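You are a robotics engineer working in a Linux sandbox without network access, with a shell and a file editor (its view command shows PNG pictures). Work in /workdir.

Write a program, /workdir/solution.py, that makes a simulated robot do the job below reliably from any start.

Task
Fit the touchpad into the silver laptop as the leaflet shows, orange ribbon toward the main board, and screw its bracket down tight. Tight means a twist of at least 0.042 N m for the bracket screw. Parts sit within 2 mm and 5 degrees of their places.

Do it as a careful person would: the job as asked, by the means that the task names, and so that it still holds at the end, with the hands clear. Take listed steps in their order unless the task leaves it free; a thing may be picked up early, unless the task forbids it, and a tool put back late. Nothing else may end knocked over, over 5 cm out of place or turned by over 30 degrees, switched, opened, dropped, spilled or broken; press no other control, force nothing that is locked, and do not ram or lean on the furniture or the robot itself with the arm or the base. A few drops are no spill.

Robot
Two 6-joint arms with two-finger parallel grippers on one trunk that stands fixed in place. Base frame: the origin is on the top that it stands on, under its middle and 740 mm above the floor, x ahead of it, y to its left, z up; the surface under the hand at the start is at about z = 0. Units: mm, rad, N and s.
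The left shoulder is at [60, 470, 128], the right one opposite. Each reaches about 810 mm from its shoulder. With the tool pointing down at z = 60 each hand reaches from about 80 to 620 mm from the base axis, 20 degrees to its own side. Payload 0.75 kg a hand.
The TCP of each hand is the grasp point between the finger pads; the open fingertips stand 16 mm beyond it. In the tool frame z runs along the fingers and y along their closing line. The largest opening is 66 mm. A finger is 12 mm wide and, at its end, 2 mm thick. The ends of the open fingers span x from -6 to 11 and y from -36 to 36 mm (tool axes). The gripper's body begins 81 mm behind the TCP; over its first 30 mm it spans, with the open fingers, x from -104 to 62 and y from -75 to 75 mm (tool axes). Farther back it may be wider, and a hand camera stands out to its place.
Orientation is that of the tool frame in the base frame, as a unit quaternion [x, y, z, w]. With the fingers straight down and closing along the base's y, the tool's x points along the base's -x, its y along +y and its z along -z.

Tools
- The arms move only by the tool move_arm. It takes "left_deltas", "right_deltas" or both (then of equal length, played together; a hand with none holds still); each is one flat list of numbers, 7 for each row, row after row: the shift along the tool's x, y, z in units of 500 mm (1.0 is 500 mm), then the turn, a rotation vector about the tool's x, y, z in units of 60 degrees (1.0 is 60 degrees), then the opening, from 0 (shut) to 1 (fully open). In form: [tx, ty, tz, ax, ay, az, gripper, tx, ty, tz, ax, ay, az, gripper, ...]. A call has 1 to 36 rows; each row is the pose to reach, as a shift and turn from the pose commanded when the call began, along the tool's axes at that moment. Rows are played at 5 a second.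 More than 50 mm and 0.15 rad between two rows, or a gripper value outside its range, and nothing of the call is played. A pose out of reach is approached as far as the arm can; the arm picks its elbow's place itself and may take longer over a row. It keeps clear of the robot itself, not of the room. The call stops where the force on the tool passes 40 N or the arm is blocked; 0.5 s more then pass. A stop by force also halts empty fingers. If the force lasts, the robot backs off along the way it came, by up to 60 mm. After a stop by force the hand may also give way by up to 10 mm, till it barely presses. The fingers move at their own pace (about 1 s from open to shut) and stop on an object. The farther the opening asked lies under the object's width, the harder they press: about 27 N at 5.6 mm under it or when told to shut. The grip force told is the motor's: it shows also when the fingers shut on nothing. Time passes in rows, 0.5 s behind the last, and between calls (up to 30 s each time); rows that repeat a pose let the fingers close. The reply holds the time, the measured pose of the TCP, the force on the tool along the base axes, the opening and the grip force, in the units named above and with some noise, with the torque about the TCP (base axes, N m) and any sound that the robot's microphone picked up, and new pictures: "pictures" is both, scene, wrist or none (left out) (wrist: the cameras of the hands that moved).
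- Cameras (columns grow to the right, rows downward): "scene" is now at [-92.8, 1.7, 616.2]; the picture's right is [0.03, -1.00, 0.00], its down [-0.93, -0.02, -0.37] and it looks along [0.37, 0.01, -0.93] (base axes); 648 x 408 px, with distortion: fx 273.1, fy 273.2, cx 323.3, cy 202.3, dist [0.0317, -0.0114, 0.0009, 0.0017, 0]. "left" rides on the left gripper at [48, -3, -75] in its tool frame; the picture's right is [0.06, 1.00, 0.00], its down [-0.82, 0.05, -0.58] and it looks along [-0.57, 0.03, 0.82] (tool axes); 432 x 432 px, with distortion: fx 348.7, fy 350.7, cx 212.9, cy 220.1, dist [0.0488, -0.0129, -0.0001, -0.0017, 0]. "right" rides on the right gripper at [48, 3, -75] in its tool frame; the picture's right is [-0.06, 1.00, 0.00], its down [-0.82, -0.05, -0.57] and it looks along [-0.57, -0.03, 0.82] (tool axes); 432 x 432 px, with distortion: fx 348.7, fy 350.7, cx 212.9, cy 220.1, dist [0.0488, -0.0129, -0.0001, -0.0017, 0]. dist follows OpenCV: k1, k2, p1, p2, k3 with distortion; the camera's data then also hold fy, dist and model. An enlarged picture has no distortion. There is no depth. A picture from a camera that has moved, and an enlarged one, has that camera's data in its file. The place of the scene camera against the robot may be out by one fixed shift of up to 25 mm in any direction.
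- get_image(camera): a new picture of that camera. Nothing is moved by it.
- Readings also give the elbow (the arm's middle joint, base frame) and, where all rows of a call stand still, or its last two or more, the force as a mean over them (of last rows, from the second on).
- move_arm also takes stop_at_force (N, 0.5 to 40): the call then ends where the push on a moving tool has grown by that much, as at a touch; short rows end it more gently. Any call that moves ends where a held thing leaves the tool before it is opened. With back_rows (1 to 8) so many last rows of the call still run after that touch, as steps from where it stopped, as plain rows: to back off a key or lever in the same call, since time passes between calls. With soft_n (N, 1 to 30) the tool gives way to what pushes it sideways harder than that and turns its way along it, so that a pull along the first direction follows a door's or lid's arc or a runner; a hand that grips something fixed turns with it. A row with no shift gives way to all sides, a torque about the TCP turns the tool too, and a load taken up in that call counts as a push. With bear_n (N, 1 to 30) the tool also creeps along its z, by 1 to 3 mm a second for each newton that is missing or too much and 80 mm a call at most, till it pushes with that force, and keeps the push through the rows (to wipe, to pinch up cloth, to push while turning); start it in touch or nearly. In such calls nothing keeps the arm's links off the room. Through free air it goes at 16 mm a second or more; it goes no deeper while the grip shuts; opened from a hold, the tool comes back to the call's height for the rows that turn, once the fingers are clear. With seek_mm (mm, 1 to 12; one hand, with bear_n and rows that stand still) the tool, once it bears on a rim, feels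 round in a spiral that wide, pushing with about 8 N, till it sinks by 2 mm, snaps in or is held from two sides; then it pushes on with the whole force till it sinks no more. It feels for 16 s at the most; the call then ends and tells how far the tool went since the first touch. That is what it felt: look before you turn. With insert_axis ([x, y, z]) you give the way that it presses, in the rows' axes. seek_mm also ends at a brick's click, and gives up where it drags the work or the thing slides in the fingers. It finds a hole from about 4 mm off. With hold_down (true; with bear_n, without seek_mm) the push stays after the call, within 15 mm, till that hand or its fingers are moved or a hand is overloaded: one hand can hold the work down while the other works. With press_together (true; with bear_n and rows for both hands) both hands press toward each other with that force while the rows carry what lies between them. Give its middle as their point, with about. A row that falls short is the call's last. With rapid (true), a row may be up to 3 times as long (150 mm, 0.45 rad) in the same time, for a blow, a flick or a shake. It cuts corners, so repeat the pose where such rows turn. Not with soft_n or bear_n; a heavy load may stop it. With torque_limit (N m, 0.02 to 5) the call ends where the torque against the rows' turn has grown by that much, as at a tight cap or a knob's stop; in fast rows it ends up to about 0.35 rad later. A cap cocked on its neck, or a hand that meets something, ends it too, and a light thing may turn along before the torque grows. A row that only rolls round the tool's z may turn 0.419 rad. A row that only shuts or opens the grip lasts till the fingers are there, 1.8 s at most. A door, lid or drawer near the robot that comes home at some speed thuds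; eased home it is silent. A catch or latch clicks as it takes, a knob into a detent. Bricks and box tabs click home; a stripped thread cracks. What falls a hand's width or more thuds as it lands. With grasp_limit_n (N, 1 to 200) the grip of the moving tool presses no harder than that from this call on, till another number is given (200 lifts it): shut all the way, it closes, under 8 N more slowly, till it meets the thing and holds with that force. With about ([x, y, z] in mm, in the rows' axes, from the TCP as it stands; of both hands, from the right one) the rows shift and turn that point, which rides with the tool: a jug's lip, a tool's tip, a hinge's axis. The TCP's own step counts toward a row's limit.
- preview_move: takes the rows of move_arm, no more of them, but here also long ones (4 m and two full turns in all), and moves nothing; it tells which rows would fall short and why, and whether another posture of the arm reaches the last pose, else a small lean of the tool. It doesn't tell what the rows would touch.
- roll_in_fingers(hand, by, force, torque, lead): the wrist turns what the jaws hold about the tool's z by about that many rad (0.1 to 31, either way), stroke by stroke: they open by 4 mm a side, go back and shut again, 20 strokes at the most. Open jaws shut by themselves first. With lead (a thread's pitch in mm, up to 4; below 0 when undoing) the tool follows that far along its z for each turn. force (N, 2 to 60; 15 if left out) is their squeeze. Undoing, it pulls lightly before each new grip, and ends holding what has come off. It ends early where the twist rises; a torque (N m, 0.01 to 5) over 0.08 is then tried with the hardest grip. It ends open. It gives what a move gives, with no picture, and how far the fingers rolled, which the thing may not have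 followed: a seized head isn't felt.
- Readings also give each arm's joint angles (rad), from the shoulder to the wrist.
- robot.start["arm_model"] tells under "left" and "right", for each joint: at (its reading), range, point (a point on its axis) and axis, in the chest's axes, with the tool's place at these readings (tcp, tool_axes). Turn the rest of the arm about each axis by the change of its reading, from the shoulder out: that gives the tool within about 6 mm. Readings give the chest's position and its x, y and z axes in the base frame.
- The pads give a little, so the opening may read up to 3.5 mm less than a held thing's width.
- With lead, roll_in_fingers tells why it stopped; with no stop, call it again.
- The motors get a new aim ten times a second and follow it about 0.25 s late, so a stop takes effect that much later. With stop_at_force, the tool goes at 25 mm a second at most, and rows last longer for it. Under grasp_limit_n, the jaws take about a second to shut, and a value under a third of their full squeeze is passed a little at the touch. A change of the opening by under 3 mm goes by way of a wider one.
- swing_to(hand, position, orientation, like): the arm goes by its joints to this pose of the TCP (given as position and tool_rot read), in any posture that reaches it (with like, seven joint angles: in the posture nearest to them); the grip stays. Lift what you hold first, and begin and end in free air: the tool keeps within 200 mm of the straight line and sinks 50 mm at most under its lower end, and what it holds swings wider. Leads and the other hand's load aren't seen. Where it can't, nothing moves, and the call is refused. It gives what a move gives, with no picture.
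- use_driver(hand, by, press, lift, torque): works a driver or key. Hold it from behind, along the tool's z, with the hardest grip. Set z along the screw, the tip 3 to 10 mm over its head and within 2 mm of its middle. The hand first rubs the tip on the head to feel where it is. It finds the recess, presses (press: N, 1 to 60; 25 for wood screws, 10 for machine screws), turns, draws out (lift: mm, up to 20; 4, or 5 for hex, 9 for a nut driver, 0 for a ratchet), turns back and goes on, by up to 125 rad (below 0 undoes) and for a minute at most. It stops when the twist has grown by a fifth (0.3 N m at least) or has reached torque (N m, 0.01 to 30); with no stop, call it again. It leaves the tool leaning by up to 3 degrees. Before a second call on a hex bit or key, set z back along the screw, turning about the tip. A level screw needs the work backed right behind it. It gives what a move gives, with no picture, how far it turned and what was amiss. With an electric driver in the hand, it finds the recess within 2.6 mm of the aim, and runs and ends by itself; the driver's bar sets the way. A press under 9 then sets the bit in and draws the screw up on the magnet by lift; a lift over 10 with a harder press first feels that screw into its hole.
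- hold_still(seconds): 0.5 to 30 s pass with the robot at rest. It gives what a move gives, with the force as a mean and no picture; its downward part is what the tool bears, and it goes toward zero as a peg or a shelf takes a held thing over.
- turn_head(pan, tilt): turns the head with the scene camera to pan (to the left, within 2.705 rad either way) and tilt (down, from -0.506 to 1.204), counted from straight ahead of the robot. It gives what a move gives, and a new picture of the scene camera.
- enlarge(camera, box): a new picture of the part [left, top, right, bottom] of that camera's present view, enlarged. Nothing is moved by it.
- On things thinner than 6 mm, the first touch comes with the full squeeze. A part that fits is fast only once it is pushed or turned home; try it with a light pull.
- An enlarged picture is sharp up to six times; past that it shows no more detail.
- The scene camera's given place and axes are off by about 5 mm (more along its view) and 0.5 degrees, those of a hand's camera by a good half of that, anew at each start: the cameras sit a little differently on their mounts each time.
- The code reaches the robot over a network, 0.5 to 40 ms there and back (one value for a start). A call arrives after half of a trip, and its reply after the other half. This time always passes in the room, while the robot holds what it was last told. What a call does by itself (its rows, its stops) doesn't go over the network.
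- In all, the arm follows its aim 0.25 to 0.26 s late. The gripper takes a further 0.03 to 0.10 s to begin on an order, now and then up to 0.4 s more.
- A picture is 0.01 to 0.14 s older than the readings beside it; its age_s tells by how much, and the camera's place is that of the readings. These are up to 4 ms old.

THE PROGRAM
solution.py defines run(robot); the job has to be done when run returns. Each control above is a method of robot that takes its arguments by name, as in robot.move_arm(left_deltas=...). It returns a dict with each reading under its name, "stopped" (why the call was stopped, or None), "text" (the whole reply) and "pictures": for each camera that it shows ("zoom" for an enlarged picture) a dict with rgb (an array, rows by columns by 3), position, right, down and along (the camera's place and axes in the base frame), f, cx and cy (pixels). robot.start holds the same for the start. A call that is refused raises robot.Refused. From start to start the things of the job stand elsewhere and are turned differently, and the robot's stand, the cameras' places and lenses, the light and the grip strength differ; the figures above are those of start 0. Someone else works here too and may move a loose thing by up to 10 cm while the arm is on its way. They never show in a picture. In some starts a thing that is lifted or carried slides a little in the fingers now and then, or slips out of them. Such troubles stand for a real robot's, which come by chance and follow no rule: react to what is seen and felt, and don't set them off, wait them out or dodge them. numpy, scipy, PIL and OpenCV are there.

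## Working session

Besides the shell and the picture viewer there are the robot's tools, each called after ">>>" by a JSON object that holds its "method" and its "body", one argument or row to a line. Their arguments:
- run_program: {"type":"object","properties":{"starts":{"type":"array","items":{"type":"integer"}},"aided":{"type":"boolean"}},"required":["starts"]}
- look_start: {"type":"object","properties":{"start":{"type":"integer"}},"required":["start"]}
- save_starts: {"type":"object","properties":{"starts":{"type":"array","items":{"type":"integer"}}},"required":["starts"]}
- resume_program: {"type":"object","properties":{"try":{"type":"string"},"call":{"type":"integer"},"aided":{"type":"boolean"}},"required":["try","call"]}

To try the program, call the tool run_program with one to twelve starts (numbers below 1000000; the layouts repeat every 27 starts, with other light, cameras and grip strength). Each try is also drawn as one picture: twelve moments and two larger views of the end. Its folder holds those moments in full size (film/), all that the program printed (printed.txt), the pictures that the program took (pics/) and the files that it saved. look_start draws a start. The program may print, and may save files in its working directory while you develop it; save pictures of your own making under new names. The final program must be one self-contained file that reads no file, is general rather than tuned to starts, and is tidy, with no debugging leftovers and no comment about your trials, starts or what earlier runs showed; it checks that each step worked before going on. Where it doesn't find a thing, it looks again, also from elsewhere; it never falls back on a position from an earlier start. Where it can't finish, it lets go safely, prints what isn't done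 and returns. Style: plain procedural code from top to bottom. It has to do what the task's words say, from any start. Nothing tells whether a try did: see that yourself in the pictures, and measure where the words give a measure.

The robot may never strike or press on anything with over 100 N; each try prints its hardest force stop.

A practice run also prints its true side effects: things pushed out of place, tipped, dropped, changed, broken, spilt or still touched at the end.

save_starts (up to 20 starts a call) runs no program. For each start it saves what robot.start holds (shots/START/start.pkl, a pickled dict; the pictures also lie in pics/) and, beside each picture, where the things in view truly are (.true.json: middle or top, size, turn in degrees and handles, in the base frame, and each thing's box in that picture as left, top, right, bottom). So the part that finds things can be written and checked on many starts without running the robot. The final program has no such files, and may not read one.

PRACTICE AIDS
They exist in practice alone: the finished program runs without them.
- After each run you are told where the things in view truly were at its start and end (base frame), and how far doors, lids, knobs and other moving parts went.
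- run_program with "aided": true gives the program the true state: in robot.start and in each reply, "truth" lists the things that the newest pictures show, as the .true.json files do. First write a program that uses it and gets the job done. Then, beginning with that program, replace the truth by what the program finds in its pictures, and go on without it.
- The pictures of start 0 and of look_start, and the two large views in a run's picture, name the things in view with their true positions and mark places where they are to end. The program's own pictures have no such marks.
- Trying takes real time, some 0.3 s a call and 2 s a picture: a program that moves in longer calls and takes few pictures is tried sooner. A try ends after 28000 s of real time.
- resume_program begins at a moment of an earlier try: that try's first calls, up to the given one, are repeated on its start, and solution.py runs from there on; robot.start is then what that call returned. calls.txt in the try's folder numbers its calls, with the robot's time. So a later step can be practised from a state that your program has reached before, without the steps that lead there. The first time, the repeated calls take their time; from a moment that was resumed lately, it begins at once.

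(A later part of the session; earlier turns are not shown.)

```bash
cd /workdir; wc -l src/*; cat src/k_driver.py
```

```text
    7 src/0_doc.txt
   86 src/a_geom.py
  215 src/b_vision.py
   37 src/c_kin.py
  331 src/d_motion.py
  133 src/e_shapes.py
  107 src/f_look.py
   37 src/g_find.py
   99 src/h_travel.py
   60 src/i_parts.py
  145 src/j_screws.py
  161 src/k_driver.py
   26 src/kin.py
   84 src/w_run.py
   46 src/x0.py
   40 src/x_dbg.py
    5 src/x_exp.py
 1619 total
# ---------------------------------------------------------------- the screwdriver

SNUG = 0.04
TIGHT = 0.085
PRESS = 9.0
BIT = at(z=-DRIVER_LENGTH)
PALM = 92.5


def driver_grasps(arm, stand):
    """From above, with the fingers closing toward the shoulder: the way that the hand gives when its palm lands."""
    yaws = bearing(arm, stand["pose"]) - yaw_of(stand["pose"]) + np.array([1.6, -1.6, 2.4, 0])
    return [over(at(), 0, 0, DRIVER_LENGTH - PALM, yaw) for yaw in yaws]


def sight_driver(job, radius):
    driver = job["driver"]
    view = look(job["right"], apply(driver["pose"], box(14, 14, -90, 4)))
    need(locate(driver, view, radius), "the screwdriver was not seen in its stand")


def take_driver(job):
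    """Takes it with its cap against the palm, so that it neither slides nor swings when it is pressed."""
    arm, driver, stand = job["right"], job["driver"], job["stand"]
    arm["opening"] = 44
    grasp = reach_for(job, arm, stand, driver_grasps, PALM + 25)
    yaw = yaw_of(stand["pose"] @ grasp) + np.pi
    driver.update(pose=at(*stand["pose"][:3, 3], yaw) @ inv(BIT), outline=driver_outline)
    for radius, height in ((8, 42), (3, 8)):
        sight_driver(job, radius)
        goal = over(at(*driver["pose"][:3, 3], yaw), z=-PALM)
        move(arm, at(z=height) @ goal, 60)
    settle(arm, at(z=5) @ goal, (0.45, 0.45, 1.5), 0.008, (0, 0, -PALM), 12)
    for push in (0, 2, 4, 6):
        move(arm, at(z=-push) @ goal, 15, learn=False)
        dbg('palm', push, gap(goal, tip(arm)) * DEG, arm['force'])  # DBG
        if gap(goal, tip(arm))[2] + push > 1.5:
            break
    grab(arm, driver)
    driver.update(held=over(at(z=-PALM)), outline=collar_outline)
    move(arm, at(z=TUBE_TOP + 25) @ goal, 40, learn=False)


def look_past_bit(arm):
    """Follows the screwdriver's small swing about its cap. Gives a view of the bit and of what lies under it."""
    driver = arm["holds"]
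    view = look(arm, apply(tip(arm) @ driver["held"] @ BIT, box(12, 12, -16, 64)), fingers=True)
    seen = locate_in_hand(arm, view, slack=[0.01, 0.01, 0.01, 0.1, 0.1, 0.001])
    need(seen, "the screwdriver was not seen in the fingers")
    dbg('bit', (driver['held'] @ BIT)[:3, 3], driver['held'][:3, 3])  # DBG
    return view


def find_bit(job):
    """Measures where the bit is in the hand. It is shiny, and shows well only against the laptop's plain floor."""
    arm, driver = job["right"], job["driver"]
    for distance, turn in ((85, 2.0), (95, 0.7), (85, -0.7), (110, -2.0), (110, STROKE)):
        goal = over_post(job, (distance, 0), 30) @ at(yaw=turn - STROKE) @ inv(end_in_hand(arm))
        travel(job, arm, goal, goal[2, 3])
        view, fits = look_past_bit(arm), []
        for yaw in np.arange(6) * np.pi / 12:
            bit = make_thing("bit", bit_outline, 0, 0, 0, 0.12, [3, 3, 0.01, 0.02, 0.02, 0.15])
            bit["pose"] = driver["pose"] @ BIT @ at(yaw=yaw)
            fits += [bit] * locate(bit, view, 6)
        bit = max(fits, key=lambda found: found["share"], default=None)
        if bit and bit["share"] > 0.88:
            x, y, _ = apply(inv(driver["pose"] @ BIT), bit["pose"][:3, 3])
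            collar = BIT @ at(z=54)
            driver["held"] = driver["held"] @ collar @ pose(turn=(y / 54, -x / 54, 0)) @ inv(collar)
            dbg('FOUND BIT', bit['share'], (driver['held'] @ BIT)[:3, 3], driver['held'][:3, 3])  # DBG
            return
    raise Trouble("the screwdriver's bit was not seen")


def hover(arm, place):
    """The hand's pose with the bit over a place, just far enough aside for the camera to see past it."""
    return place @ at(3, 0, 13) @ inv(end_in_hand(arm))


def sight_under_bit(arm, thing, radius):
    """Brings the bit over a thing and locates that. Gives the view, or None."""
    for aside in ((0, 0), (4, 0), (2, 6), (2, -6)):
        move(arm, hover(arm, thing["pose"] @ at(*aside)), learn=False)
        view = look_past_bit(arm)
        hide(view, apply(arm["holds"]["pose"] @ BIT, round_body(BLADE + SHAFT)))
        if locate(thing, view, radius):
            return view
    return None


def engage(arm, head, end):
    """Sets the bit into a screw's head and presses on it. Tells whether it stays there."""
    if not sink(arm, head, end, 0.4, 1.5, spiral(0.7)):
        return False
    press(arm, PRESS)
    miss = gap(head, tip(arm) @ end)
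    dbg('pressed', miss[:3], arm['force'], tilt_of(tip(arm)) * 57.3)  # DBG
    return norm(miss[:2]) < 1.3 and miss[2] > -3.5


def drive_screw(job, post):
    """Runs a screw down in fast strokes until it is snug, then turns it slowly until it is tight."""
    arm, head, bracket = job["right"], job["head"], job["bracket"]
    if not arm["holds"]:
        take_driver(job)
    find_bit(job)
    head["pose"] = over_post(job, post, STARTED)
    travel(job, arm, hover(arm, head["pose"]), 0)
    floor = top = None
    for _ in range(18):
        view = sight_under_bit(arm, head, 7)
        expect(job, bracket, view)
        bracket["pose"][:2, 3] += gap(over_post(job, post, 0), head["pose"])[:2]
        end, snug = end_in_hand(arm), post in job["snug"]
        floor = floor or feel(arm, beside(job, level(head["pose"], bracket["z"]), 9), end)
        top = top or max(floor + SEATED - 0.3, feel(arm, beside(job, head["pose"], 2.4), end))
        head["pose"] = along_sight(head["pose"], view, top)
        engaged = engage(arm, head["pose"], end)
        if engaged:
            roll(arm, STROKE, 0.1 if snug else 0.41, torque_limit=TIGHT if snug else SNUG)
        stopped = "torque" in (arm["reply"]["stopped"] or "")
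        down = (tip(arm) @ end)[2, 3] < floor + 2
        dbg('STROKE', top - floor, gap(head['pose'], tip(arm) @ end)[:2], (tip(arm) @ end)[2, 3] - floor, arm['force'], tilt_of(tip(arm)) * 57.3, arm['angles'][5], stopped, arm['reply']['right_moment'][2], arm['width'], near('screw', head['pose']))  # DBG
        lift(arm, 18, learn=False)
        roll(arm, -STROKE)
        top = max(floor + SEATED, top - PITCH * STROKE / np.pi) if engaged and not stopped else None
        if stopped and not down:
            floor = None
        elif stopped and snug:
            return
        elif stopped:
            job["snug"].add(post)
    raise Trouble("a screw does not get tight")


def put_driver_back(job):
    arm, driver, stand, socket = job["right"], job["driver"], job["stand"], job["socket"]
    if not arm["holds"]:
        return sight_driver(job, 12)
    lift = at(z=TUBE_TOP, yaw=bearing(arm, stand["pose"]) + 1.6)
    for height, radius in ((45, 110), (0, 8)):
        goal = at(z=height) @ hover(arm, at(*stand["pose"][:3, 3]) @ lift)
        travel(job, arm, goal, goal[2, 3])
        expect(job, stand, locate(stand, look(arm), radius))
    socket["pose"] = at(*stand["pose"][:3, 3]) @ lift
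    view = sight_under_bit(arm, socket, 4)
    expect(job, stand, view)
    end = end_in_hand(arm)
    mouth = along_sight(socket["pose"], view, feel(arm, beside(job, socket["pose"], 7), end))
    need(sink(arm, mouth, end, 2, 2.5, spiral(1.5)), "the screwdriver did not go into its stand")
    goal = at(z=-TUBE_TOP) @ mouth @ inv(driver["held"] @ BIT)
    for height in (28, 1):
        move(arm, at(z=height) @ goal, 20, learn=False)
        dbg('lower', height, gap(goal, tip(arm)) * DEG, arm['force'])  # DBG
        need(gap(goal, tip(arm))[2] < height + 5, "the screwdriver did not go into its stand")
    release(arm, 44)
    driver["outline"] = driver_outline
    move(arm, at(z=PALM + 25) @ goal, 60)
    sight_driver(job, 6)
```

```bash
cd /workdir; cat src/d_motion.py; cat src/w_run.py
```

```text
# ---------------------------------------------------------------- moving an arm
#
# An arm is a dict. Its "angles" are the joint readings, and the true angles differ from them by "offset" and by
# a sag that grows with reach. Friction makes each joint stop short of its aim: "lag" holds the middle and the
# half width of that dead band, learnt from every move, so that the aim can be set just beyond the goal.

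OPEN = 66.0
FINGERTIP = 15.0
ROLL_LIMIT = 3.0
JOINT_STIFFNESS = 3e5


def read_pose(reply, hand):
    return pose(reply[hand + "_position"], Rotation.from_quat(reply[hand + "_tool_rot"]).as_rotvec())


def camera_pose(picture):
    return pose(picture["position"], turn_of(np.c_[picture["right"], picture["down"], picture["along"]]))


def make_arm(robot, hand):
    start = robot.start
    arm = dict(robot=robot, hand=hand, chain=read_chain(start, hand), aim=read_pose(start, hand), opening=OPEN,
               holds=None, lens=start["pictures"][hand], trim=np.zeros(6), offset=np.zeros(11),
               offset_spread=np.diag(np.square([0.02, 0.015, 0.015, 0.05, 0.03, 0.06, 0.01, 0.005, 20, 20, 3])),
               lag=np.array([[0, 2.5], [-5, 11], [0, 7], [8, 3], [0, 3], [0, 3]]) / 1000,
               lag_spread=np.tile(np.diag([0.005, 0.003]) ** 2, (6, 1, 1)))
    arm["mount"] = at(z=-FINGERTIP) @ inv(arm["aim"]) @ camera_pose(arm["lens"])
    take_readings(arm, start)
    return arm


def take_readings(arm, reply):
    hand = arm["hand"]
    angles = np.array(reply[hand + "_joint angles"])[JOINTS]
    T, jacobian = forward(arm["chain"], angles)
    weight = 1 / np.repeat([0.06, 0.0012], 3)
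    rows = np.vstack([jacobian * weight[:, None], np.eye(6) / 0.0006])
    wanted = np.r_[gap(T, read_pose(reply, hand)) * weight, np.zeros(6)]
    arm.update(angles=angles + np.linalg.lstsq(rows, wanted, rcond=None)[0], reply=reply,
               width=reply[hand + "_gripper_width"], force=np.array(reply[hand + "_wrist_force"]))


def offset_basis(arm, angles):
    """How the true joint angles depend on the six joint offsets and the two sags."""
    levers = -forward(arm["chain"], angles)[1][2] / 450
    return np.c_[np.eye(6), np.diag(levers)[:, 1:3]]


def tip_at(arm, angles):
    """The true pose of the point between the fingertips, on the tool's axis."""
    true = angles + offset_basis(arm, angles) @ arm["offset"][:8]
    return pose(arm["offset"][8:]) @ forward(arm["chain"], true)[0] @ at(z=FINGERTIP)


def tip(arm):
    return tip_at(arm, arm["angles"])


def jacobian_at(arm, point):
    """How a point that rides with the hand shifts and turns with each joint."""
    tool, jacobian = forward(arm["chain"], arm["angles"] + arm["offset"][:6])
    jacobian[:3] += np.cross(jacobian[3:].T, point - arm["offset"][8:] - tool[:3, 3]).T
    return jacobian


def angles_for(arm, T, near):
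    tool = pose(-arm["offset"][8:]) @ T @ at(z=-FINGERTIP)
    true = backward(arm["chain"], tool, near + arm["offset"][:6])
    angles = true - offset_basis(arm, true - arm["offset"][:6]) @ arm["offset"][:8]
    angles[5] = np.clip(wrap(angles[5]), -ROLL_LIMIT, ROLL_LIMIT)
    return angles


def bearing(arm, T):
    """The direction from the shoulder to a pose: the yaw that the hand has there when its wrist is not rolled."""
    x, y = T[:2, 3] - arm["chain"]["points"][0, :2]
    return float(np.arctan2(y, x))


def lose_aim(arm):
    """After a call that moved the aim by itself, takes the aim to be where the arm rests."""
    lag = 0 if "now the measured one" in arm["reply"]["text"] else arm["lag"][:, 0]
    arm["aim"] = forward(arm["chain"], arm["angles"] + lag)[0]
    arm["lag_spread"][:, 0, 0] += 0.008 ** 2


def learn_lag(arm, before, wanted):
    lag = backward(arm["chain"], arm["aim"], arm["angles"]) - arm["angles"]
    moved = arm["angles"] - before
    drift = 0.0004 + 0.01 * min(norm(moved[:5]), 0.6)
    for j, spread in enumerate(arm["lag_spread"]):
        spread += np.diag([drift, drift / 2]) ** 2
        sliding = abs(moved[j]) > 0.002
        row = np.array([1, np.sign(moved[j] if sliding else wanted[j] - before[j])])
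        surprise = lag[j] - row @ arm["lag"][j]
        if sliding or surprise * row[1] > 0:
            gain = spread @ row / (row @ spread @ row + 0.003 ** 2)
            arm["lag"][j] += gain * surprise
            spread -= np.outer(gain, row @ spread)
    arm["trim"] = np.zeros(6)
    arm["lag"][:, 1] = np.clip(arm["lag"][:, 1], 0.001, [0.005, 0.02, 0.016, 0.005, 0.007, 0.005])


def rows_for(arm, aims):
    """A row for each aim (a pose of the tool as the motors read it)."""
    rows, turn = [], np.zeros(3)
    for aim in aims:
        step = inv(arm["aim"]) @ aim
        short = turn_of(step)
        long = short - 2 * np.pi * short / (norm(short) + 1e-9)
        turn = long if norm(short) > 0.3 and norm(long - turn) < norm(short - turn) else short
        rows += [*(step[:3, 3] / 500), *(turn / (np.pi / 3)), np.clip(arm["opening"] / OPEN, 0, 1)]
    return {arm["hand"] + "_deltas": [float(v) for v in rows]}


def send(arm, aims, **options):
    """Plays the aims. Tells whether all were played in full."""
    reply = arm["robot"].move_arm(**rows_for(arm, aims), **options)
    take_readings(arm, reply)
    whole = not reply["stopped"] and "out of reach" not in reply["text"]
    arm["aim"] = aims[-1]
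    if not whole:
        dbg('STOP', notes(reply), tip(arm)[:3, 3], arm['force'])  # DBG
        lose_aim(arm)
    thing = arm["holds"]
    if thing and ("left the tool" in reply["text"] or arm["width"] < thing["width"] / 2):
        thing["pose"] = level(tip(arm) @ thing["held"], 10)
        arm["holds"] = None
        raise Trouble(f"the {thing['name']} slipped out of the fingers")
    return whole


def reaches(arm, poses):
    """Tells whether the fingertips can go through the poses, with room toward the trunk and toward the shoulder."""
    angles = angles_for(arm, poses[0], arm["angles"])
    aims = [arm["aim"] @ at(yaw=part * (angles[5] - arm["angles"][5])) for part in (0.25, 0.5, 0.75, 1)]
    for T in poses:
        for body, margin in (((0, 0), 12), (arm["chain"]["points"][0, :2], 6)):
            inward = np.r_[body + arm["offset"][8:10] - T[:2, 3], 0]
            angles = angles_for(arm, pose(margin * inward / norm(inward)) @ T, angles)
            aims.append(forward(arm["chain"], angles)[0])
    return "would fall short" not in arm["robot"].preview_move(**rows_for(arm, aims))["text"]


def follow(arm, path, learn=True, **options):
    """Takes the joints through a list of angles, each aim set beyond its goal by the joint's lag."""
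    before = arm["angles"]
    steps = np.diff([before, *path], axis=0)
    beyond = arm["lag"][:, 0] + arm["lag"][:, 1] * np.clip(steps * len(path) / 0.0008, -1, 1)
    whole = send(arm, [forward(arm["chain"], angles)[0] for angles in path + beyond], **options)
    if learn and whole:
        learn_lag(arm, before, path[-1])
    return whole


def line_of_poses(arm, start, goal, speed):
    """A pose for each row of a straight move at up to speed (mm/s). The wrist rolls the way that it has room."""
    roll = angles_for(arm, goal, arm["angles"])[5] - angles_for(arm, start, arm["angles"])[5]
    way = gap(start, goal @ at(yaw=-roll))
    turn = max(norm(way[3:] + roll * T[:3, 2]) for T in (start, goal))
    count = int(np.ceil(1.5 * max(norm(way[:3]) / (speed * 0.2), turn / 0.12, 0.1)))
    parts = np.arange(1, count + 1) / count
    return [pose(start[:3, 3] + part * way[:3], turn_of(pose(turn=part * way[3:]) @ start)) @ at(yaw=part * roll)
            for part in parts ** 2 * (3 - 2 * parts)]


def move(arm, goal, speed=150.0, **options):
    """Takes the fingertips to a pose along a straight line. Tells whether nothing stopped them."""
    path = [arm["angles"]]
    for T in line_of_poses(arm, tip(arm), goal, speed):
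        path.append(angles_for(arm, T, path[-1]))
    return all(follow(arm, piece, **options) for piece in np.array_split(path[1:], (len(path) + 34) // 36))


def lift(arm, height, speed=40.0, learn=True):
    """Raises the hand by at least two thirds of a height, aiming higher where friction holds it back."""
    goal = aim = at(z=height) @ tip(arm)
    for _ in range(3):
        move(arm, aim, speed, learn=learn)
        short = gap(tip(arm), goal)[2]
        if short < height / 3:
            return
        dbg('SHORT LIFT', height, short)  # DBG
        aim = at(z=min(short, 10)) @ aim
    raise Trouble(f"the {arm['hand']} hand did not come up")


def relax(arm):
    """Sets each joint's aim to the middle of its dead band, where the arm neither presses nor creeps."""
    return follow(arm, [arm["angles"]], learn=False)


def settle(arm, goal, within, turn, point=(0, 0, 0), tries=25):
    """Nudges a point that rides with the fingertips to its goal, within limits along their axes. Tells if it did."""
    for _ in range(tries):
        now = tip(arm)
        miss = gap(now @ pose(point), goal @ pose(point))
        if (np.abs(miss[:3] @ goal[:3, :3]) < within).all() and np.abs(miss[3:]).max() < turn:
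            return relax(arm)
        jacobian = jacobian_at(arm, apply(now, point))
        step = np.linalg.solve(jacobian, miss)
        step[3:] *= np.abs(step[3:]) > 0.6 * turn
        step[:3] = np.linalg.solve(jacobian[:3, :3], miss[:3] - jacobian[:3, 3:] @ step[3:])
        if not follow(arm, [arm["angles"] + step * min(1, 0.04 / norm(step))]):
            break
    return False


def ways_up(jacobian, elbow):
    """The changes of the joints that raise a point by 1 mm: one to lift it off, and one to be undone as it lands.

    A nearly straight arm lifts off by its shoulder alone, so that it drags nothing. It would hardly turn the
    shoulder for a straight way down, so it is made to, and the other joints make up for it."""
    rise = inv(jacobian)[:, 2]
    if elbow > 1.1:
        return rise, rise
    idle = np.r_[0, 1, np.linalg.solve(jacobian[:3, 2:5], -jacobian[:3, 1]), 0]
    return np.eye(6)[1] / jacobian[2, 1], rise - (0.0035 + rise[1]) * idle


def tap(arm, place, end, push, gain=0.4):
    """Lifts an end (a pose in the hand) and sets it down on a place, aiming push below it. Gives the miss.

    The same long way down each time leaves the joints with the same lag, so a trim can take up a share (gain) of
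    the miss: sideways by the wrist, and in height if the tap is aimed to end in the air."""
    jacobian = jacobian_at(arm, (tip(arm) @ end)[:3, 3])
    away, rise = ways_up(jacobian, arm["angles"][2])
    goal = angles_for(arm, place @ inv(end), arm["angles"]) + arm["trim"]
    path = [arm["angles"] + max(1, z - gap(place, tip(arm) @ end)[2]) * away for z in (5, 9, 11)]
    path += [goal + z * rise for z in (16, 17, *np.linspace(13, -push, 5))]
    need(follow(arm, path, learn=False), "the arm was stopped as it tapped")
    miss = gap(place, tip(arm) @ end)[:3]
    arm["trim"][3:5] -= gain * np.linalg.solve(jacobian[:2, 3:5], np.clip(miss[:2], -4, 4))
    if push < -3:
        arm["trim"] -= gain * (miss[2] + push) * rise
    dbg('tap', push, miss, arm['force'][2], tilt_of(tip(arm)) * 57.3)  # DBG
    return miss


def feel(arm, place, end):
    """Taps lower and lower, until a flat place has twice held the end back. Gives the height at which it does."""
    for gain in (0.8, 0.5, 0.5, 0.5):
        if abs(tap(arm, place, end, -4, gain)[2] - 4) < 1.5 - gain:
            break
    push, touches = 1.0, [np.inf]
    for _ in range(12):
        height = tap(arm, place, end, push)[2]
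        if height + push > 0.7:
            if min(abs(height - touch) for touch in touches) < 0.25:
                return place[2, 3] + height
            touches.append(height)
        push = 1.6 - height
    raise Trouble("the hand felt nothing firm under it")


def spiral(width):
    """Shifts that stay at the middle at first, and then wind outward."""
    radii = np.sqrt([0, 0, *np.arange(0, width ** 2, 0.1 * width)])
    return [radius * at(yaw=2.4 * k)[:3, 0] for k, radius in enumerate(radii)]


def sink(arm, mouth, end, least, play, shifts):
    """Taps at shifts from a hole's mouth until the end sinks by least, within play of it. Tells whether it did."""
    for shift in shifts:
        trim = arm["trim"].copy()
        miss = tap(arm, pose(shift) @ mouth, end, least + 1.2) + shift
        if norm(miss[:2]) < play and miss[2] < -least:
            arm["trim"] = trim
            return True
    return False


def grip(arm, opening):
    arm["opening"] = opening
    send(arm, [arm["aim"]] * 2)


def hold(arm, thing):
    thing["held"] = inv(tip(arm)) @ thing["pose"]
    thing["held"][1, 3] = 0
    thing["taken_at"] = tip(arm)
    arm["holds"] = thing


def end_in_hand(arm):
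    """The lower end of the held screw or screwdriver. Its lean is left out, so that the hand stays upright."""
    return over(pose(apply(arm["holds"]["held"], (0, 0, -arm["holds"]["length"]))))


def grab(arm, thing):
    grip(arm, 0)
    dbg('grab', thing['name'], arm['width'], gap(np.eye(4), inv(tip(arm)) @ over(thing["pose"])) * DEG)  # DBG
    if abs(arm["width"] - thing["width"]) > 1 + thing["width"] / 15:
        grip(arm, thing["width"] + 12)
        raise Trouble(f"the fingers did not get hold of the {thing['name']}")
    hold(arm, thing)


def release(arm, opening):
    thing, arm["holds"] = arm["holds"], None
    thing["pose"] = tip(arm) @ thing["held"]
    grip(arm, opening)


def press(arm, force):
    """Moves each joint's aim on by as much as the joint gives under a force (N) from below."""
    aim = backward(arm["chain"], arm["aim"], arm["angles"])
    load = -jacobian_at(arm, tip(arm)[:3, 3])[2] * force / JOINT_STIFFNESS
    send(arm, [forward(arm["chain"], aim + part * load)[0] for part in (0.4, 0.7, 1)])


def roll(arm, angle, step=0.41, **options):
    """Rolls the wrist to an angle, by step in each row."""
    turn = np.clip(angle - arm["angles"][5], -34 * step, 34 * step)
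    send(arm, [arm["aim"] @ at(yaw=yaw) for yaw in np.linspace(0, turn, int(abs(turn) / step) + 2)[1:]], **options)


def twist(arm, angle, point):
    """Rolls the wrist to an angle, and bends it so that a point beside its axis stays where it is."""
    aim, angles, aims = backward(arm["chain"], arm["aim"], arm["angles"]), arm["angles"].copy(), []
    place = apply(tip(arm), point)
    wrist = jacobian_at(arm, place)[:2, 3:5]
    for angles[5] in np.linspace(angles[5], angle, 37)[1:]:
        step = np.linalg.solve(wrist, (place - apply(tip_at(arm, angles), point))[:2])
        angles[3:5] += step
        aim[3:] = angles[3:] + arm["lag"][3:, 0] + arm["lag"][3:, 1] * np.clip(np.r_[step, 1] / 0.0005, -1, 1)
        aims.append(forward(arm["chain"], aim)[0])
    send(arm, aims)


# ---------------------------------------------------------------- the job


def make_job(robot):
    pad = make_thing("touchpad", pad_outline(), 16, 1)
    pad.update(width=53, depth=3.8, top=4.2, body=box(48, 27, -4, 0), later_outline=pad_outline(),
               around=posts_outline())
    bracket = make_thing("bracket", bracket_outline(LIGHT), 13.2, 1, np.pi / 2)
    bracket.update(width=39, depth=0, top=5.3, body=box(64, 20, -4, 8), later_outline=bracket_outline(ANY),
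                   around=laptop_outline())
    head = make_thing("screw's head", head_outline(), 0, -1, 0, 0.3, [5, 5, 0.1, 0.001, 0.001, 0.001])
    rack = make_thing("screw rack", rack_outline(RACK_HOLES), 9, -1, np.pi / 2, slack=LYING)
    driver = make_thing("screwdriver", driver_outline, 0, -1, 0, 0.6, UPRIGHT)
    return dict(robot=robot, left=make_arm(robot, "left"), right=make_arm(robot, "right"), pad=pad, bracket=bracket,
                seat=make_thing("laptop", seat_outline(), 9.3, 0),
                rack=dict(rack, screws=RACK_HOLES),
                stand=make_thing("screwdriver's stand", stand_outline, 8, -1, 0, slack=UPRIGHT),
                head=head, hole=dict(head, name="hole", outline=hole_outline()),
                socket=dict(head, name="socket", outline=socket_outline()),
                screw=dict(head, name="screw", outline=rim_outline(4, -LIGHT), width=5.7, length=SCREW_LENGTH),
                driver=dict(driver, width=12.3, length=DRIVER_LENGTH), snug=set())


def look_round(job):
    for name in ("seat", "stand", "pad", "bracket"):
        find(job, job[name])


def change_hands(job):
    """The left hand makes room, and the right one learns its offsets over the fitted bracket."""
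    seat, bracket = job["seat"], job["bracket"]
    for name in ("stand", "rack"):
        find(job, job[name])
    bracket.update(pose=seat["pose"] @ at(z=bracket["top"]), z=seat["z"] + bracket["top"])
    seat["outline"] = np.vstack([laptop_outline(), moved(bracket["outline"], at(z=bracket["top"]))])
    bracket["outline"] = bracket_outline(ANY, [])
    calibrate(job, job["right"])


def attempt(job, step, *arguments):
    """Tries a step up to five times. Gives the last trouble, or None if the step worked."""
    for _ in range(5):
        try:
            step(job, *arguments)
            return None
        except (Trouble, job["robot"].Refused) as trouble:
            dbg('TROUBLE', step.__name__, trouble)  # DBG
            last = trouble
    return last


def let_go(job, arm):
    """Puts what a hand still holds back where it was taken."""
    if arm["holds"] is job["driver"]:
        attempt(job, put_driver_back)
    if arm["holds"]:
        goal = arm["holds"]["taken_at"]
        travel(job, arm, at(z=50) @ goal)
        move(arm, goal, 20, stop_at_force=15)
        release(arm, arm["width"] + 12)
        move(arm, raised(tip(arm), 180), 60)


def run(robot):
    robot = Spy(robot)  # DBG
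    job = make_job(robot)
    TAG['job'] = job  # DBG
    steps = [("find the things", look_round), ("measure the left arm", calibrate, job["left"]),
             ("fit the touchpad", fit_part, job["pad"]), ("fit the bracket", fit_part, job["bracket"]),
             ("measure the right arm", change_hands)]
    for k, post in enumerate(POSTS, 1):
        steps += [(f"set screw {k}", set_screw, post), (f"check screw {k}", check_screw, post)]
    steps += [(f"tighten screw {k}", drive_screw, post) for k, post in enumerate(POSTS, 1)]
    steps += [("put the screwdriver back", put_driver_back), ("take the hands clear", clear_hands)]
    for k, (name, step, *arguments) in enumerate(steps):
        dbg('STEP', name, round(_tm.time() - TAG['t0']))  # DBG
        trouble = attempt(job, step, *arguments)
        if trouble:
            for hand in ("left", "right"):
                attempt(job, let_go, job[hand])
            attempt(job, clear_hands)
            print(f"Stopped, because {trouble}. Not done: " + ", ".join(step[0] for step in steps[k:]) + ".")
            return
    print("The touchpad and its bracket are in, and the four screws are tight.")
```

```bash
cd /workdir; cat src/a_geom.py src/f_look.py src/g_find.py src/h_travel.py
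```

```text
import cv2
import numpy as np
from scipy.spatial import ConvexHull
from scipy.spatial.transform import Rotation


class Trouble(Exception):
    """A step did not work; the text tells what was seen or felt."""


def need(condition, trouble):
    if not condition:
        raise Trouble(trouble)


# ---------------------------------------------------------------- poses (4 x 4, mm and rad)


def pose(shift=(0, 0, 0), turn=(0, 0, 0)):
    T = np.eye(4)
    T[:3, :3] = cv2.Rodrigues(np.array(turn, float))[0]
    T[:3, 3] = shift
    return T


def at(x=0.0, y=0.0, z=0.0, yaw=0.0):
    return pose((x, y, z), (0, 0, yaw))


def inv(T):
    return np.linalg.inv(T)


def apply(T, points):
    return np.asarray(points, float) @ T[:3, :3].T + T[:3, 3]


def turn_of(T):
    return Rotation.from_matrix(T[:3, :3]).as_rotvec()


def yaw_of(T):
    return float(np.arctan2(T[1, 0], T[0, 0]))


def tilt_of(T):
    return float(np.arccos(min(1.0, abs(T[2, 2]))))


def wrap(angle, period=2 * np.pi):
    return (angle + period / 2) % period - period / 2


def norm(v):
    return float(np.linalg.norm(v))


def gap(A, B):
    """Shift and turn, along the outer frame's axes, that lead from pose A to pose B."""
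    return np.r_[B[:3, 3] - A[:3, 3], turn_of(B[:3, :3] @ A[:3, :3].T)]


def over(T, x=0.0, y=0.0, z=0.0, yaw=0.0, lean=0.0):
    """The pose of a hand that points down at a place given in the frame T."""
    return T @ at(x, y, z, yaw) @ pose(turn=(0, np.pi + lean, 0))


def level(T, z):
    return at(T[0, 3], T[1, 3], z, yaw_of(T))


def raised(T, height):
    return at(z=max(0, height - T[2, 3])) @ T


def along_sight(T, view, z):
    """The pose at height z that looks, from the view, to be at the same place as T."""
    ray = T[:3, 3] - view["pose"][:3, 3]
    return pose(ray * (z - T[2, 3]) / ray[2]) @ T


def apart(A, B):
    """The distance between two poses as seen from above."""
    return norm((B - A)[:2, 3])


# ---------------------------------------------------------------- looking with a hand's camera

FREE = [30, 30, 30, 0.15, 0.15, 0.3]
LEVEL = [30, 30, 0.3, 0.004, 0.004, 0.3]
LYING = [30, 30, 5, 0.003, 0.003, 0.3]
UPRIGHT = [30, 30, 5, 0.015, 0.015, 0.001]


def zoom_box(lens, camera, points, margin=6.0):
    """The part of a camera's picture that holds the points, with the picture's proportions."""
    size = np.array(lens["rgb"].shape[1::-1], float)
    if points is None:
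        return [0, 0, int(size[0]), int(size[1])]
    pixels = project(dict(lens, pose=camera), points)[0]
    low, high = np.clip(pixels.min(0) - margin, 0, size), np.clip(pixels.max(0) + margin, 0, size)
    span = size * np.clip(((high - low) / size).max(), 1 / 6, 1)
    corner = np.clip((low + high - span) / 2, 0, size - span)
    return [int(round(v)) for v in (*corner, *(corner + span))]


def eye(arm):
    return tip(arm) @ arm["mount"]


def look(arm, points=None, fingers=False):
    """A view from the hand, enlarged round the points. The fingers are masked out unless they are asked for."""
    send(arm, [arm["aim"]])
    reply = arm["robot"].enlarge(camera=arm["hand"], box=zoom_box(arm["lens"], eye(arm), points))
    view = make_view(reply["pictures"]["zoom"], eye(arm))
    for side in () if fingers else (-1, 1):
        hide(view, apply(tip(arm), finger_body(arm["width"], side)), 1 + view["f"] / 250)
    return view


def find_fingers(arm):
    """Corrects the camera's place on the hand from where it sees the fingertips. Tells whether it saw them."""
    view, outline, here = look(arm, fingers=True), finger_outline(arm["width"]), tip(arm)
    T, score = max((search(view, outline, here @ at(z=z), 9, [0], 0.3) for z in range(-8, 9, 2)),
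                   key=lambda found: found[1])
    T, share, _ = fit([(view, outline)], T, [3, 3, 3, 0.005, 0.005, 0.005], 1.5, here)
    dbg('fingers', score, share, gap(np.eye(4), inv(here) @ T) * DEG); shot('fingers', view, [(outline, T)])  # DBG
    if share > 0.8:
        arm["mount"] = inv(T) @ view["pose"]
    return share > 0.8


def correct(arm, seen, known, information):
    """Corrects the arm's offsets so that a thing seen at one pose lies at its known one. Gives the hand's change."""
    before = tip(arm)
    slope = np.c_[jacobian_at(arm, seen[:3, 3]) @ offset_basis(arm, arm["angles"]), np.eye(6)[:, :3]]
    axes = np.kron(np.eye(2), seen[:3, :3])
    noise = axes @ inv(information) @ axes.T + np.diag(np.square([0.2, 0.2, 0.2, 0.002, 0.002, 0.002]))
    spread = arm["offset_spread"] + np.diag(np.square([0.0005] * 8 + [0.1] * 3))
    gain = spread @ slope.T @ inv(slope @ spread @ slope.T + noise)
    arm["offset"] = arm["offset"] + gain @ gap(seen, known)
    arm["offset_spread"] = spread - gain @ slope @ spread
    return tip(arm) @ inv(before)


def outline_in(view, thing, T):
    """A thing's outline; that of a round thing depends on where it is seen from."""
    outline = thing["outline"]
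    return outline(apply(inv(T), view["pose"][:3, 3])) if callable(outline) else outline


def yaws_within(turn, step):
    return np.linspace(-turn, turn, 2 * round(turn / step) + 1)


def locate(thing, view, radius=0.0, turn=0.0, slack=None, heights=(0,)):
    """Finds a thing in a view, within a radius and turn of its pose. Keeps the new pose and tells if it is there."""
    T, score = thing["pose"], 1.0
    if radius:
        yaws, cell = yaws_within(min(turn, thing["turn"]), 0.07), thing["cell"] * np.interp(radius, (8, 60), (1, 2))
        T, score = max((search(view, outline_in(view, thing, T), at(z=z) @ T, radius, yaws, cell) for z in heights),
                       key=lambda found: found[1])
    prior = T
    for reach in (5, 2):
        sights = [(view, outline_in(view, thing, T))]
        T, share, information = fit(sights, T, slack or thing["slack"], reach * thing["cell"], prior)
    dbg('locate', thing['name'], score, share, gap(thing['pose'], T) * DEG, '@', T[:3, 3]); shot(thing['name'], view, [(sights[0][1], T)])  # DBG
    if share < 0.6 or (radius > 10 and score < 0.12):
        return False
    thing.update(pose=T, share=share, information=information)
    return True


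def locate_in_hand(arm, view, radius=0.0, slack=None):
    """Measures anew how the held thing lies in the fingers. Tells whether it was seen."""
    thing = arm["holds"]
    thing["pose"] = tip(arm) @ thing["held"]
    seen = locate(thing, view, slack=slack) or (radius and locate(thing, view, radius, slack=slack))
    thing["held"] = inv(tip(arm)) @ thing["pose"]
    return seen


def sight(arm, thing, view, radius, turn=0.0):
    """Corrects the arm's offsets by a view of a thing whose pose is known. Tells whether the thing was seen."""
    seen = dict(thing)
    if not locate(seen, view, radius, turn):
        return False
    for _ in range(2):
        seen["pose"] = correct(arm, seen["pose"], thing["pose"], seen["information"]) @ seen["pose"]
    dbg('   after', arm['offset'][:8] * 57.3, arm['offset'][8:])  # DBG
    return True


# ---------------------------------------------------------------- finding things on the table


def make_thing(name, outline, z, side, turn=np.pi, cell=1.0, slack=FREE):
    """A thing whose origin stands z above the table and that looks the same after twice the turn.

    Until it is found, its pose only tells on which side of the table the search begins."""
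    return dict(name=name, outline=outline, z=z, pose=at(170, 300 * side, z), turn=turn, cell=cell, slack=slack)


def scene_view(robot, head, points):
    picture = robot.enlarge(camera="scene", box=zoom_box(head, camera_pose(head), points))["pictures"]["zoom"]
    return make_view(picture, camera_pose(picture))


def survey(robot, thing):
    """Searches the table tile by tile with the head's camera. Tells whether the thing was found."""
    tiles = [at(x, y, thing["z"]) for x in (90, 310) for y in (-480, -240, 0, 240, 480)]
    tiles.sort(key=lambda tile: apart(tile, thing["pose"]))
    for pan in (0, 0.5, -0.5):
        head = robot.turn_head(pan=pan, tilt=1.2)["pictures"]["scene"]
        for tile in tiles:
            view = scene_view(robot, head, apply(tile, box(190, 190, 0, 0)))
            T, score = search(view, outline_in(view, thing, tile), tile, 130, yaws_within(thing["turn"], 0.09), 2.0)
            dbg('tile', thing['name'], tile[:2, 3], score, T[:2, 3], yaw_of(T) * 57.3); shot('tile ' + thing['name'], view, [(outline_in(view, thing, T), T)])  # DBG
            if score < 0.25:
                continue
            if thing["turn"] < np.pi and np.sin(yaw_of(T)) > 0:
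                T = T @ at(yaw=np.pi)
            view = scene_view(robot, head, apply(T, 1.2 * outline_in(view, thing, T)[:, :3]))
            found = dict(thing, pose=T)
            if any(locate(found, view, 12, 0.1, [60, 60, 40, tilt, tilt, 0.3]) for tilt in (0.01, thing["slack"][3])):
                thing["pose"] = level(found["pose"], thing["z"])
                return True
    return False


# ---------------------------------------------------------------- getting to a thing


def driver_gap(job, arm, T):
    """How far the hand at pose T stays from the screwdriver in its stand."""
    if arm["holds"] is job["driver"]:
        return np.inf
    half = arm["opening"] / 2
    hand = [((-13, -half - 14, -30), (15, half + 14, 0)), ((-27, -half - 36, -96), (25, half + 36, -30)),
            ((-25, -75, -250), (25, 75, -96)), ((-104, -24, -250), (62, 24, -80))]
    axis = apply(inv(T) @ job["stand"]["pose"], np.outer(np.linspace(0, DRIVER_LENGTH, 18), (0, 0, 1)))
    return min(np.linalg.norm(axis - np.clip(axis, *corners), axis=1).min() for corners in hand) - 10


def route(job, arm, goal, height, detour):
    """The corners of a way up and across to a pose, as much higher as the screwdriver needs, and poses along it."""
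    start, end = raised(tip(arm), height), raised(goal, height)
    corners = [start, at(detour) @ start, at(detour) @ end, end]
    poses = [T for A, B in zip(corners, corners[1:]) for T in line_of_poses(arm, A, B, 100)]
    if height < 175 and min(driver_gap(job, arm, T) for T in poses) < 25:
        return route(job, arm, goal, height + 20, detour)
    return corners, poses


def travel(job, arm, goal, height=50):
    """Goes up, across and down to a pose, by a detour to the front where the robot's own body is in the way."""
    for detour in (0, 40, 80, 120, 0):
        corners, poses = route(job, arm, goal, height, detour)
        if apart(tip(arm), goal) < 30 or reaches(arm, poses[::len(poses) // 16 + 1]):
            break
        dbg('DETOUR', detour, tip(arm)[:3, 3], goal[:3, 3])  # DBG
    for T in corners + [goal]:
        if norm(gap(tip(arm), T) * np.repeat([1, 100], 3)) > 3:
            move(arm, T)
            need(not arm["reply"]["stopped"] and apart(tip(arm), T) < 20, f"the {arm['hand']} arm was stopped")


def clear_hands(job):
    """Takes both arms out of the head camera's view and out of each other's way."""
    for arm, side in ((job["left"], 1), (job["right"], -1)):
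        home = over(at(290, 300 * side, 260), yaw=-0.6 * side)
        if norm(gap(tip(arm), home)[:3]) > 20:
            move(arm, raised(tip(arm), 180))
            travel(job, arm, home, 180)


def find(job, thing):
    clear_hands(job)
    need(survey(job["robot"], thing), f"the {thing['name']} was not found")


def expect(job, thing, seen):
    """If a hand's camera has not seen a thing, searches the table for it, so that the step can begin anew."""
    if not seen:
        find(job, thing)
        raise Trouble(f"the hand's camera did not see what it expected at the {thing['name']}")


def reach_for(job, arm, thing, grasps, height, aside=0):
    """Brings the hand to a height above a thing, and follows the thing if it is no longer where it was.

    grasps(arm, thing) lists poses of the hand in the thing's frame; gives the first that the arm has room for,
    there and also aside along the thing."""
    for _ in range(4):
        before = thing["pose"]
        for grasp in grasps(arm, thing):
            way_down = [at(z=z) @ before @ grasp for z in (height, height / 2, 0)]
            clear = thing is job["stand"] or min(driver_gap(job, arm, T) for T in way_down) > 12
            if clear and reaches(arm, way_down + [at(z=z) @ before @ at(aside) @ grasp for z in (20, 0)]):
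                break
        else:
            raise Trouble(f"the {thing['name']} lies where the arm can't take it")
        dbg('grasp', thing['name'], (before @ grasp)[:3, 3], angles_for(arm, before @ grasp, arm['angles'])[5], tilt_of(grasp))  # DBG
        travel(job, arm, way_down[0])
        view = look(arm)
        if not locate(thing, view, 15, 0.1) and not locate(thing, view, 120, np.pi, heights=(-8, 0, 8)):
            find(job, thing)
        elif apart(before, thing["pose"]) < 15 and norm(gap(before, thing["pose"])[3:]) < 0.15:
            return grasp
    raise Trouble(f"the hand's camera did not find the {thing['name']}")


def calibrate(job, arm):
    """Learns the arm's offsets and its camera's place from views of the laptop and of its own fingertips."""
    seat = job["seat"]
    side, yaw = (1, np.pi) if arm["hand"] == "right" else (-1, 0)
    arm["opening"] = OPEN
    travel(job, arm, over(seat["pose"], 20 * side, 0, 120, yaw), 190)
    expect(job, seat, sight(arm, seat, look(arm), 75, 0.2))
    arm["opening"] = 58
    travel(job, arm, over(seat["pose"], 105 * side, 8, 17, yaw))
    need(find_fingers(arm), f"the {arm['hand']} hand's camera did not find its fingers")
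    arm["offset_spread"] += np.diag(np.square([0.003] * 8 + [4] * 3))
    sight(arm, seat, look(arm), 8)
    arm["opening"] = OPEN
    move(arm, over(seat["pose"], 30 * side, 0, 50, yaw))
    expect(job, seat, sight(arm, seat, look(arm), 8))
```

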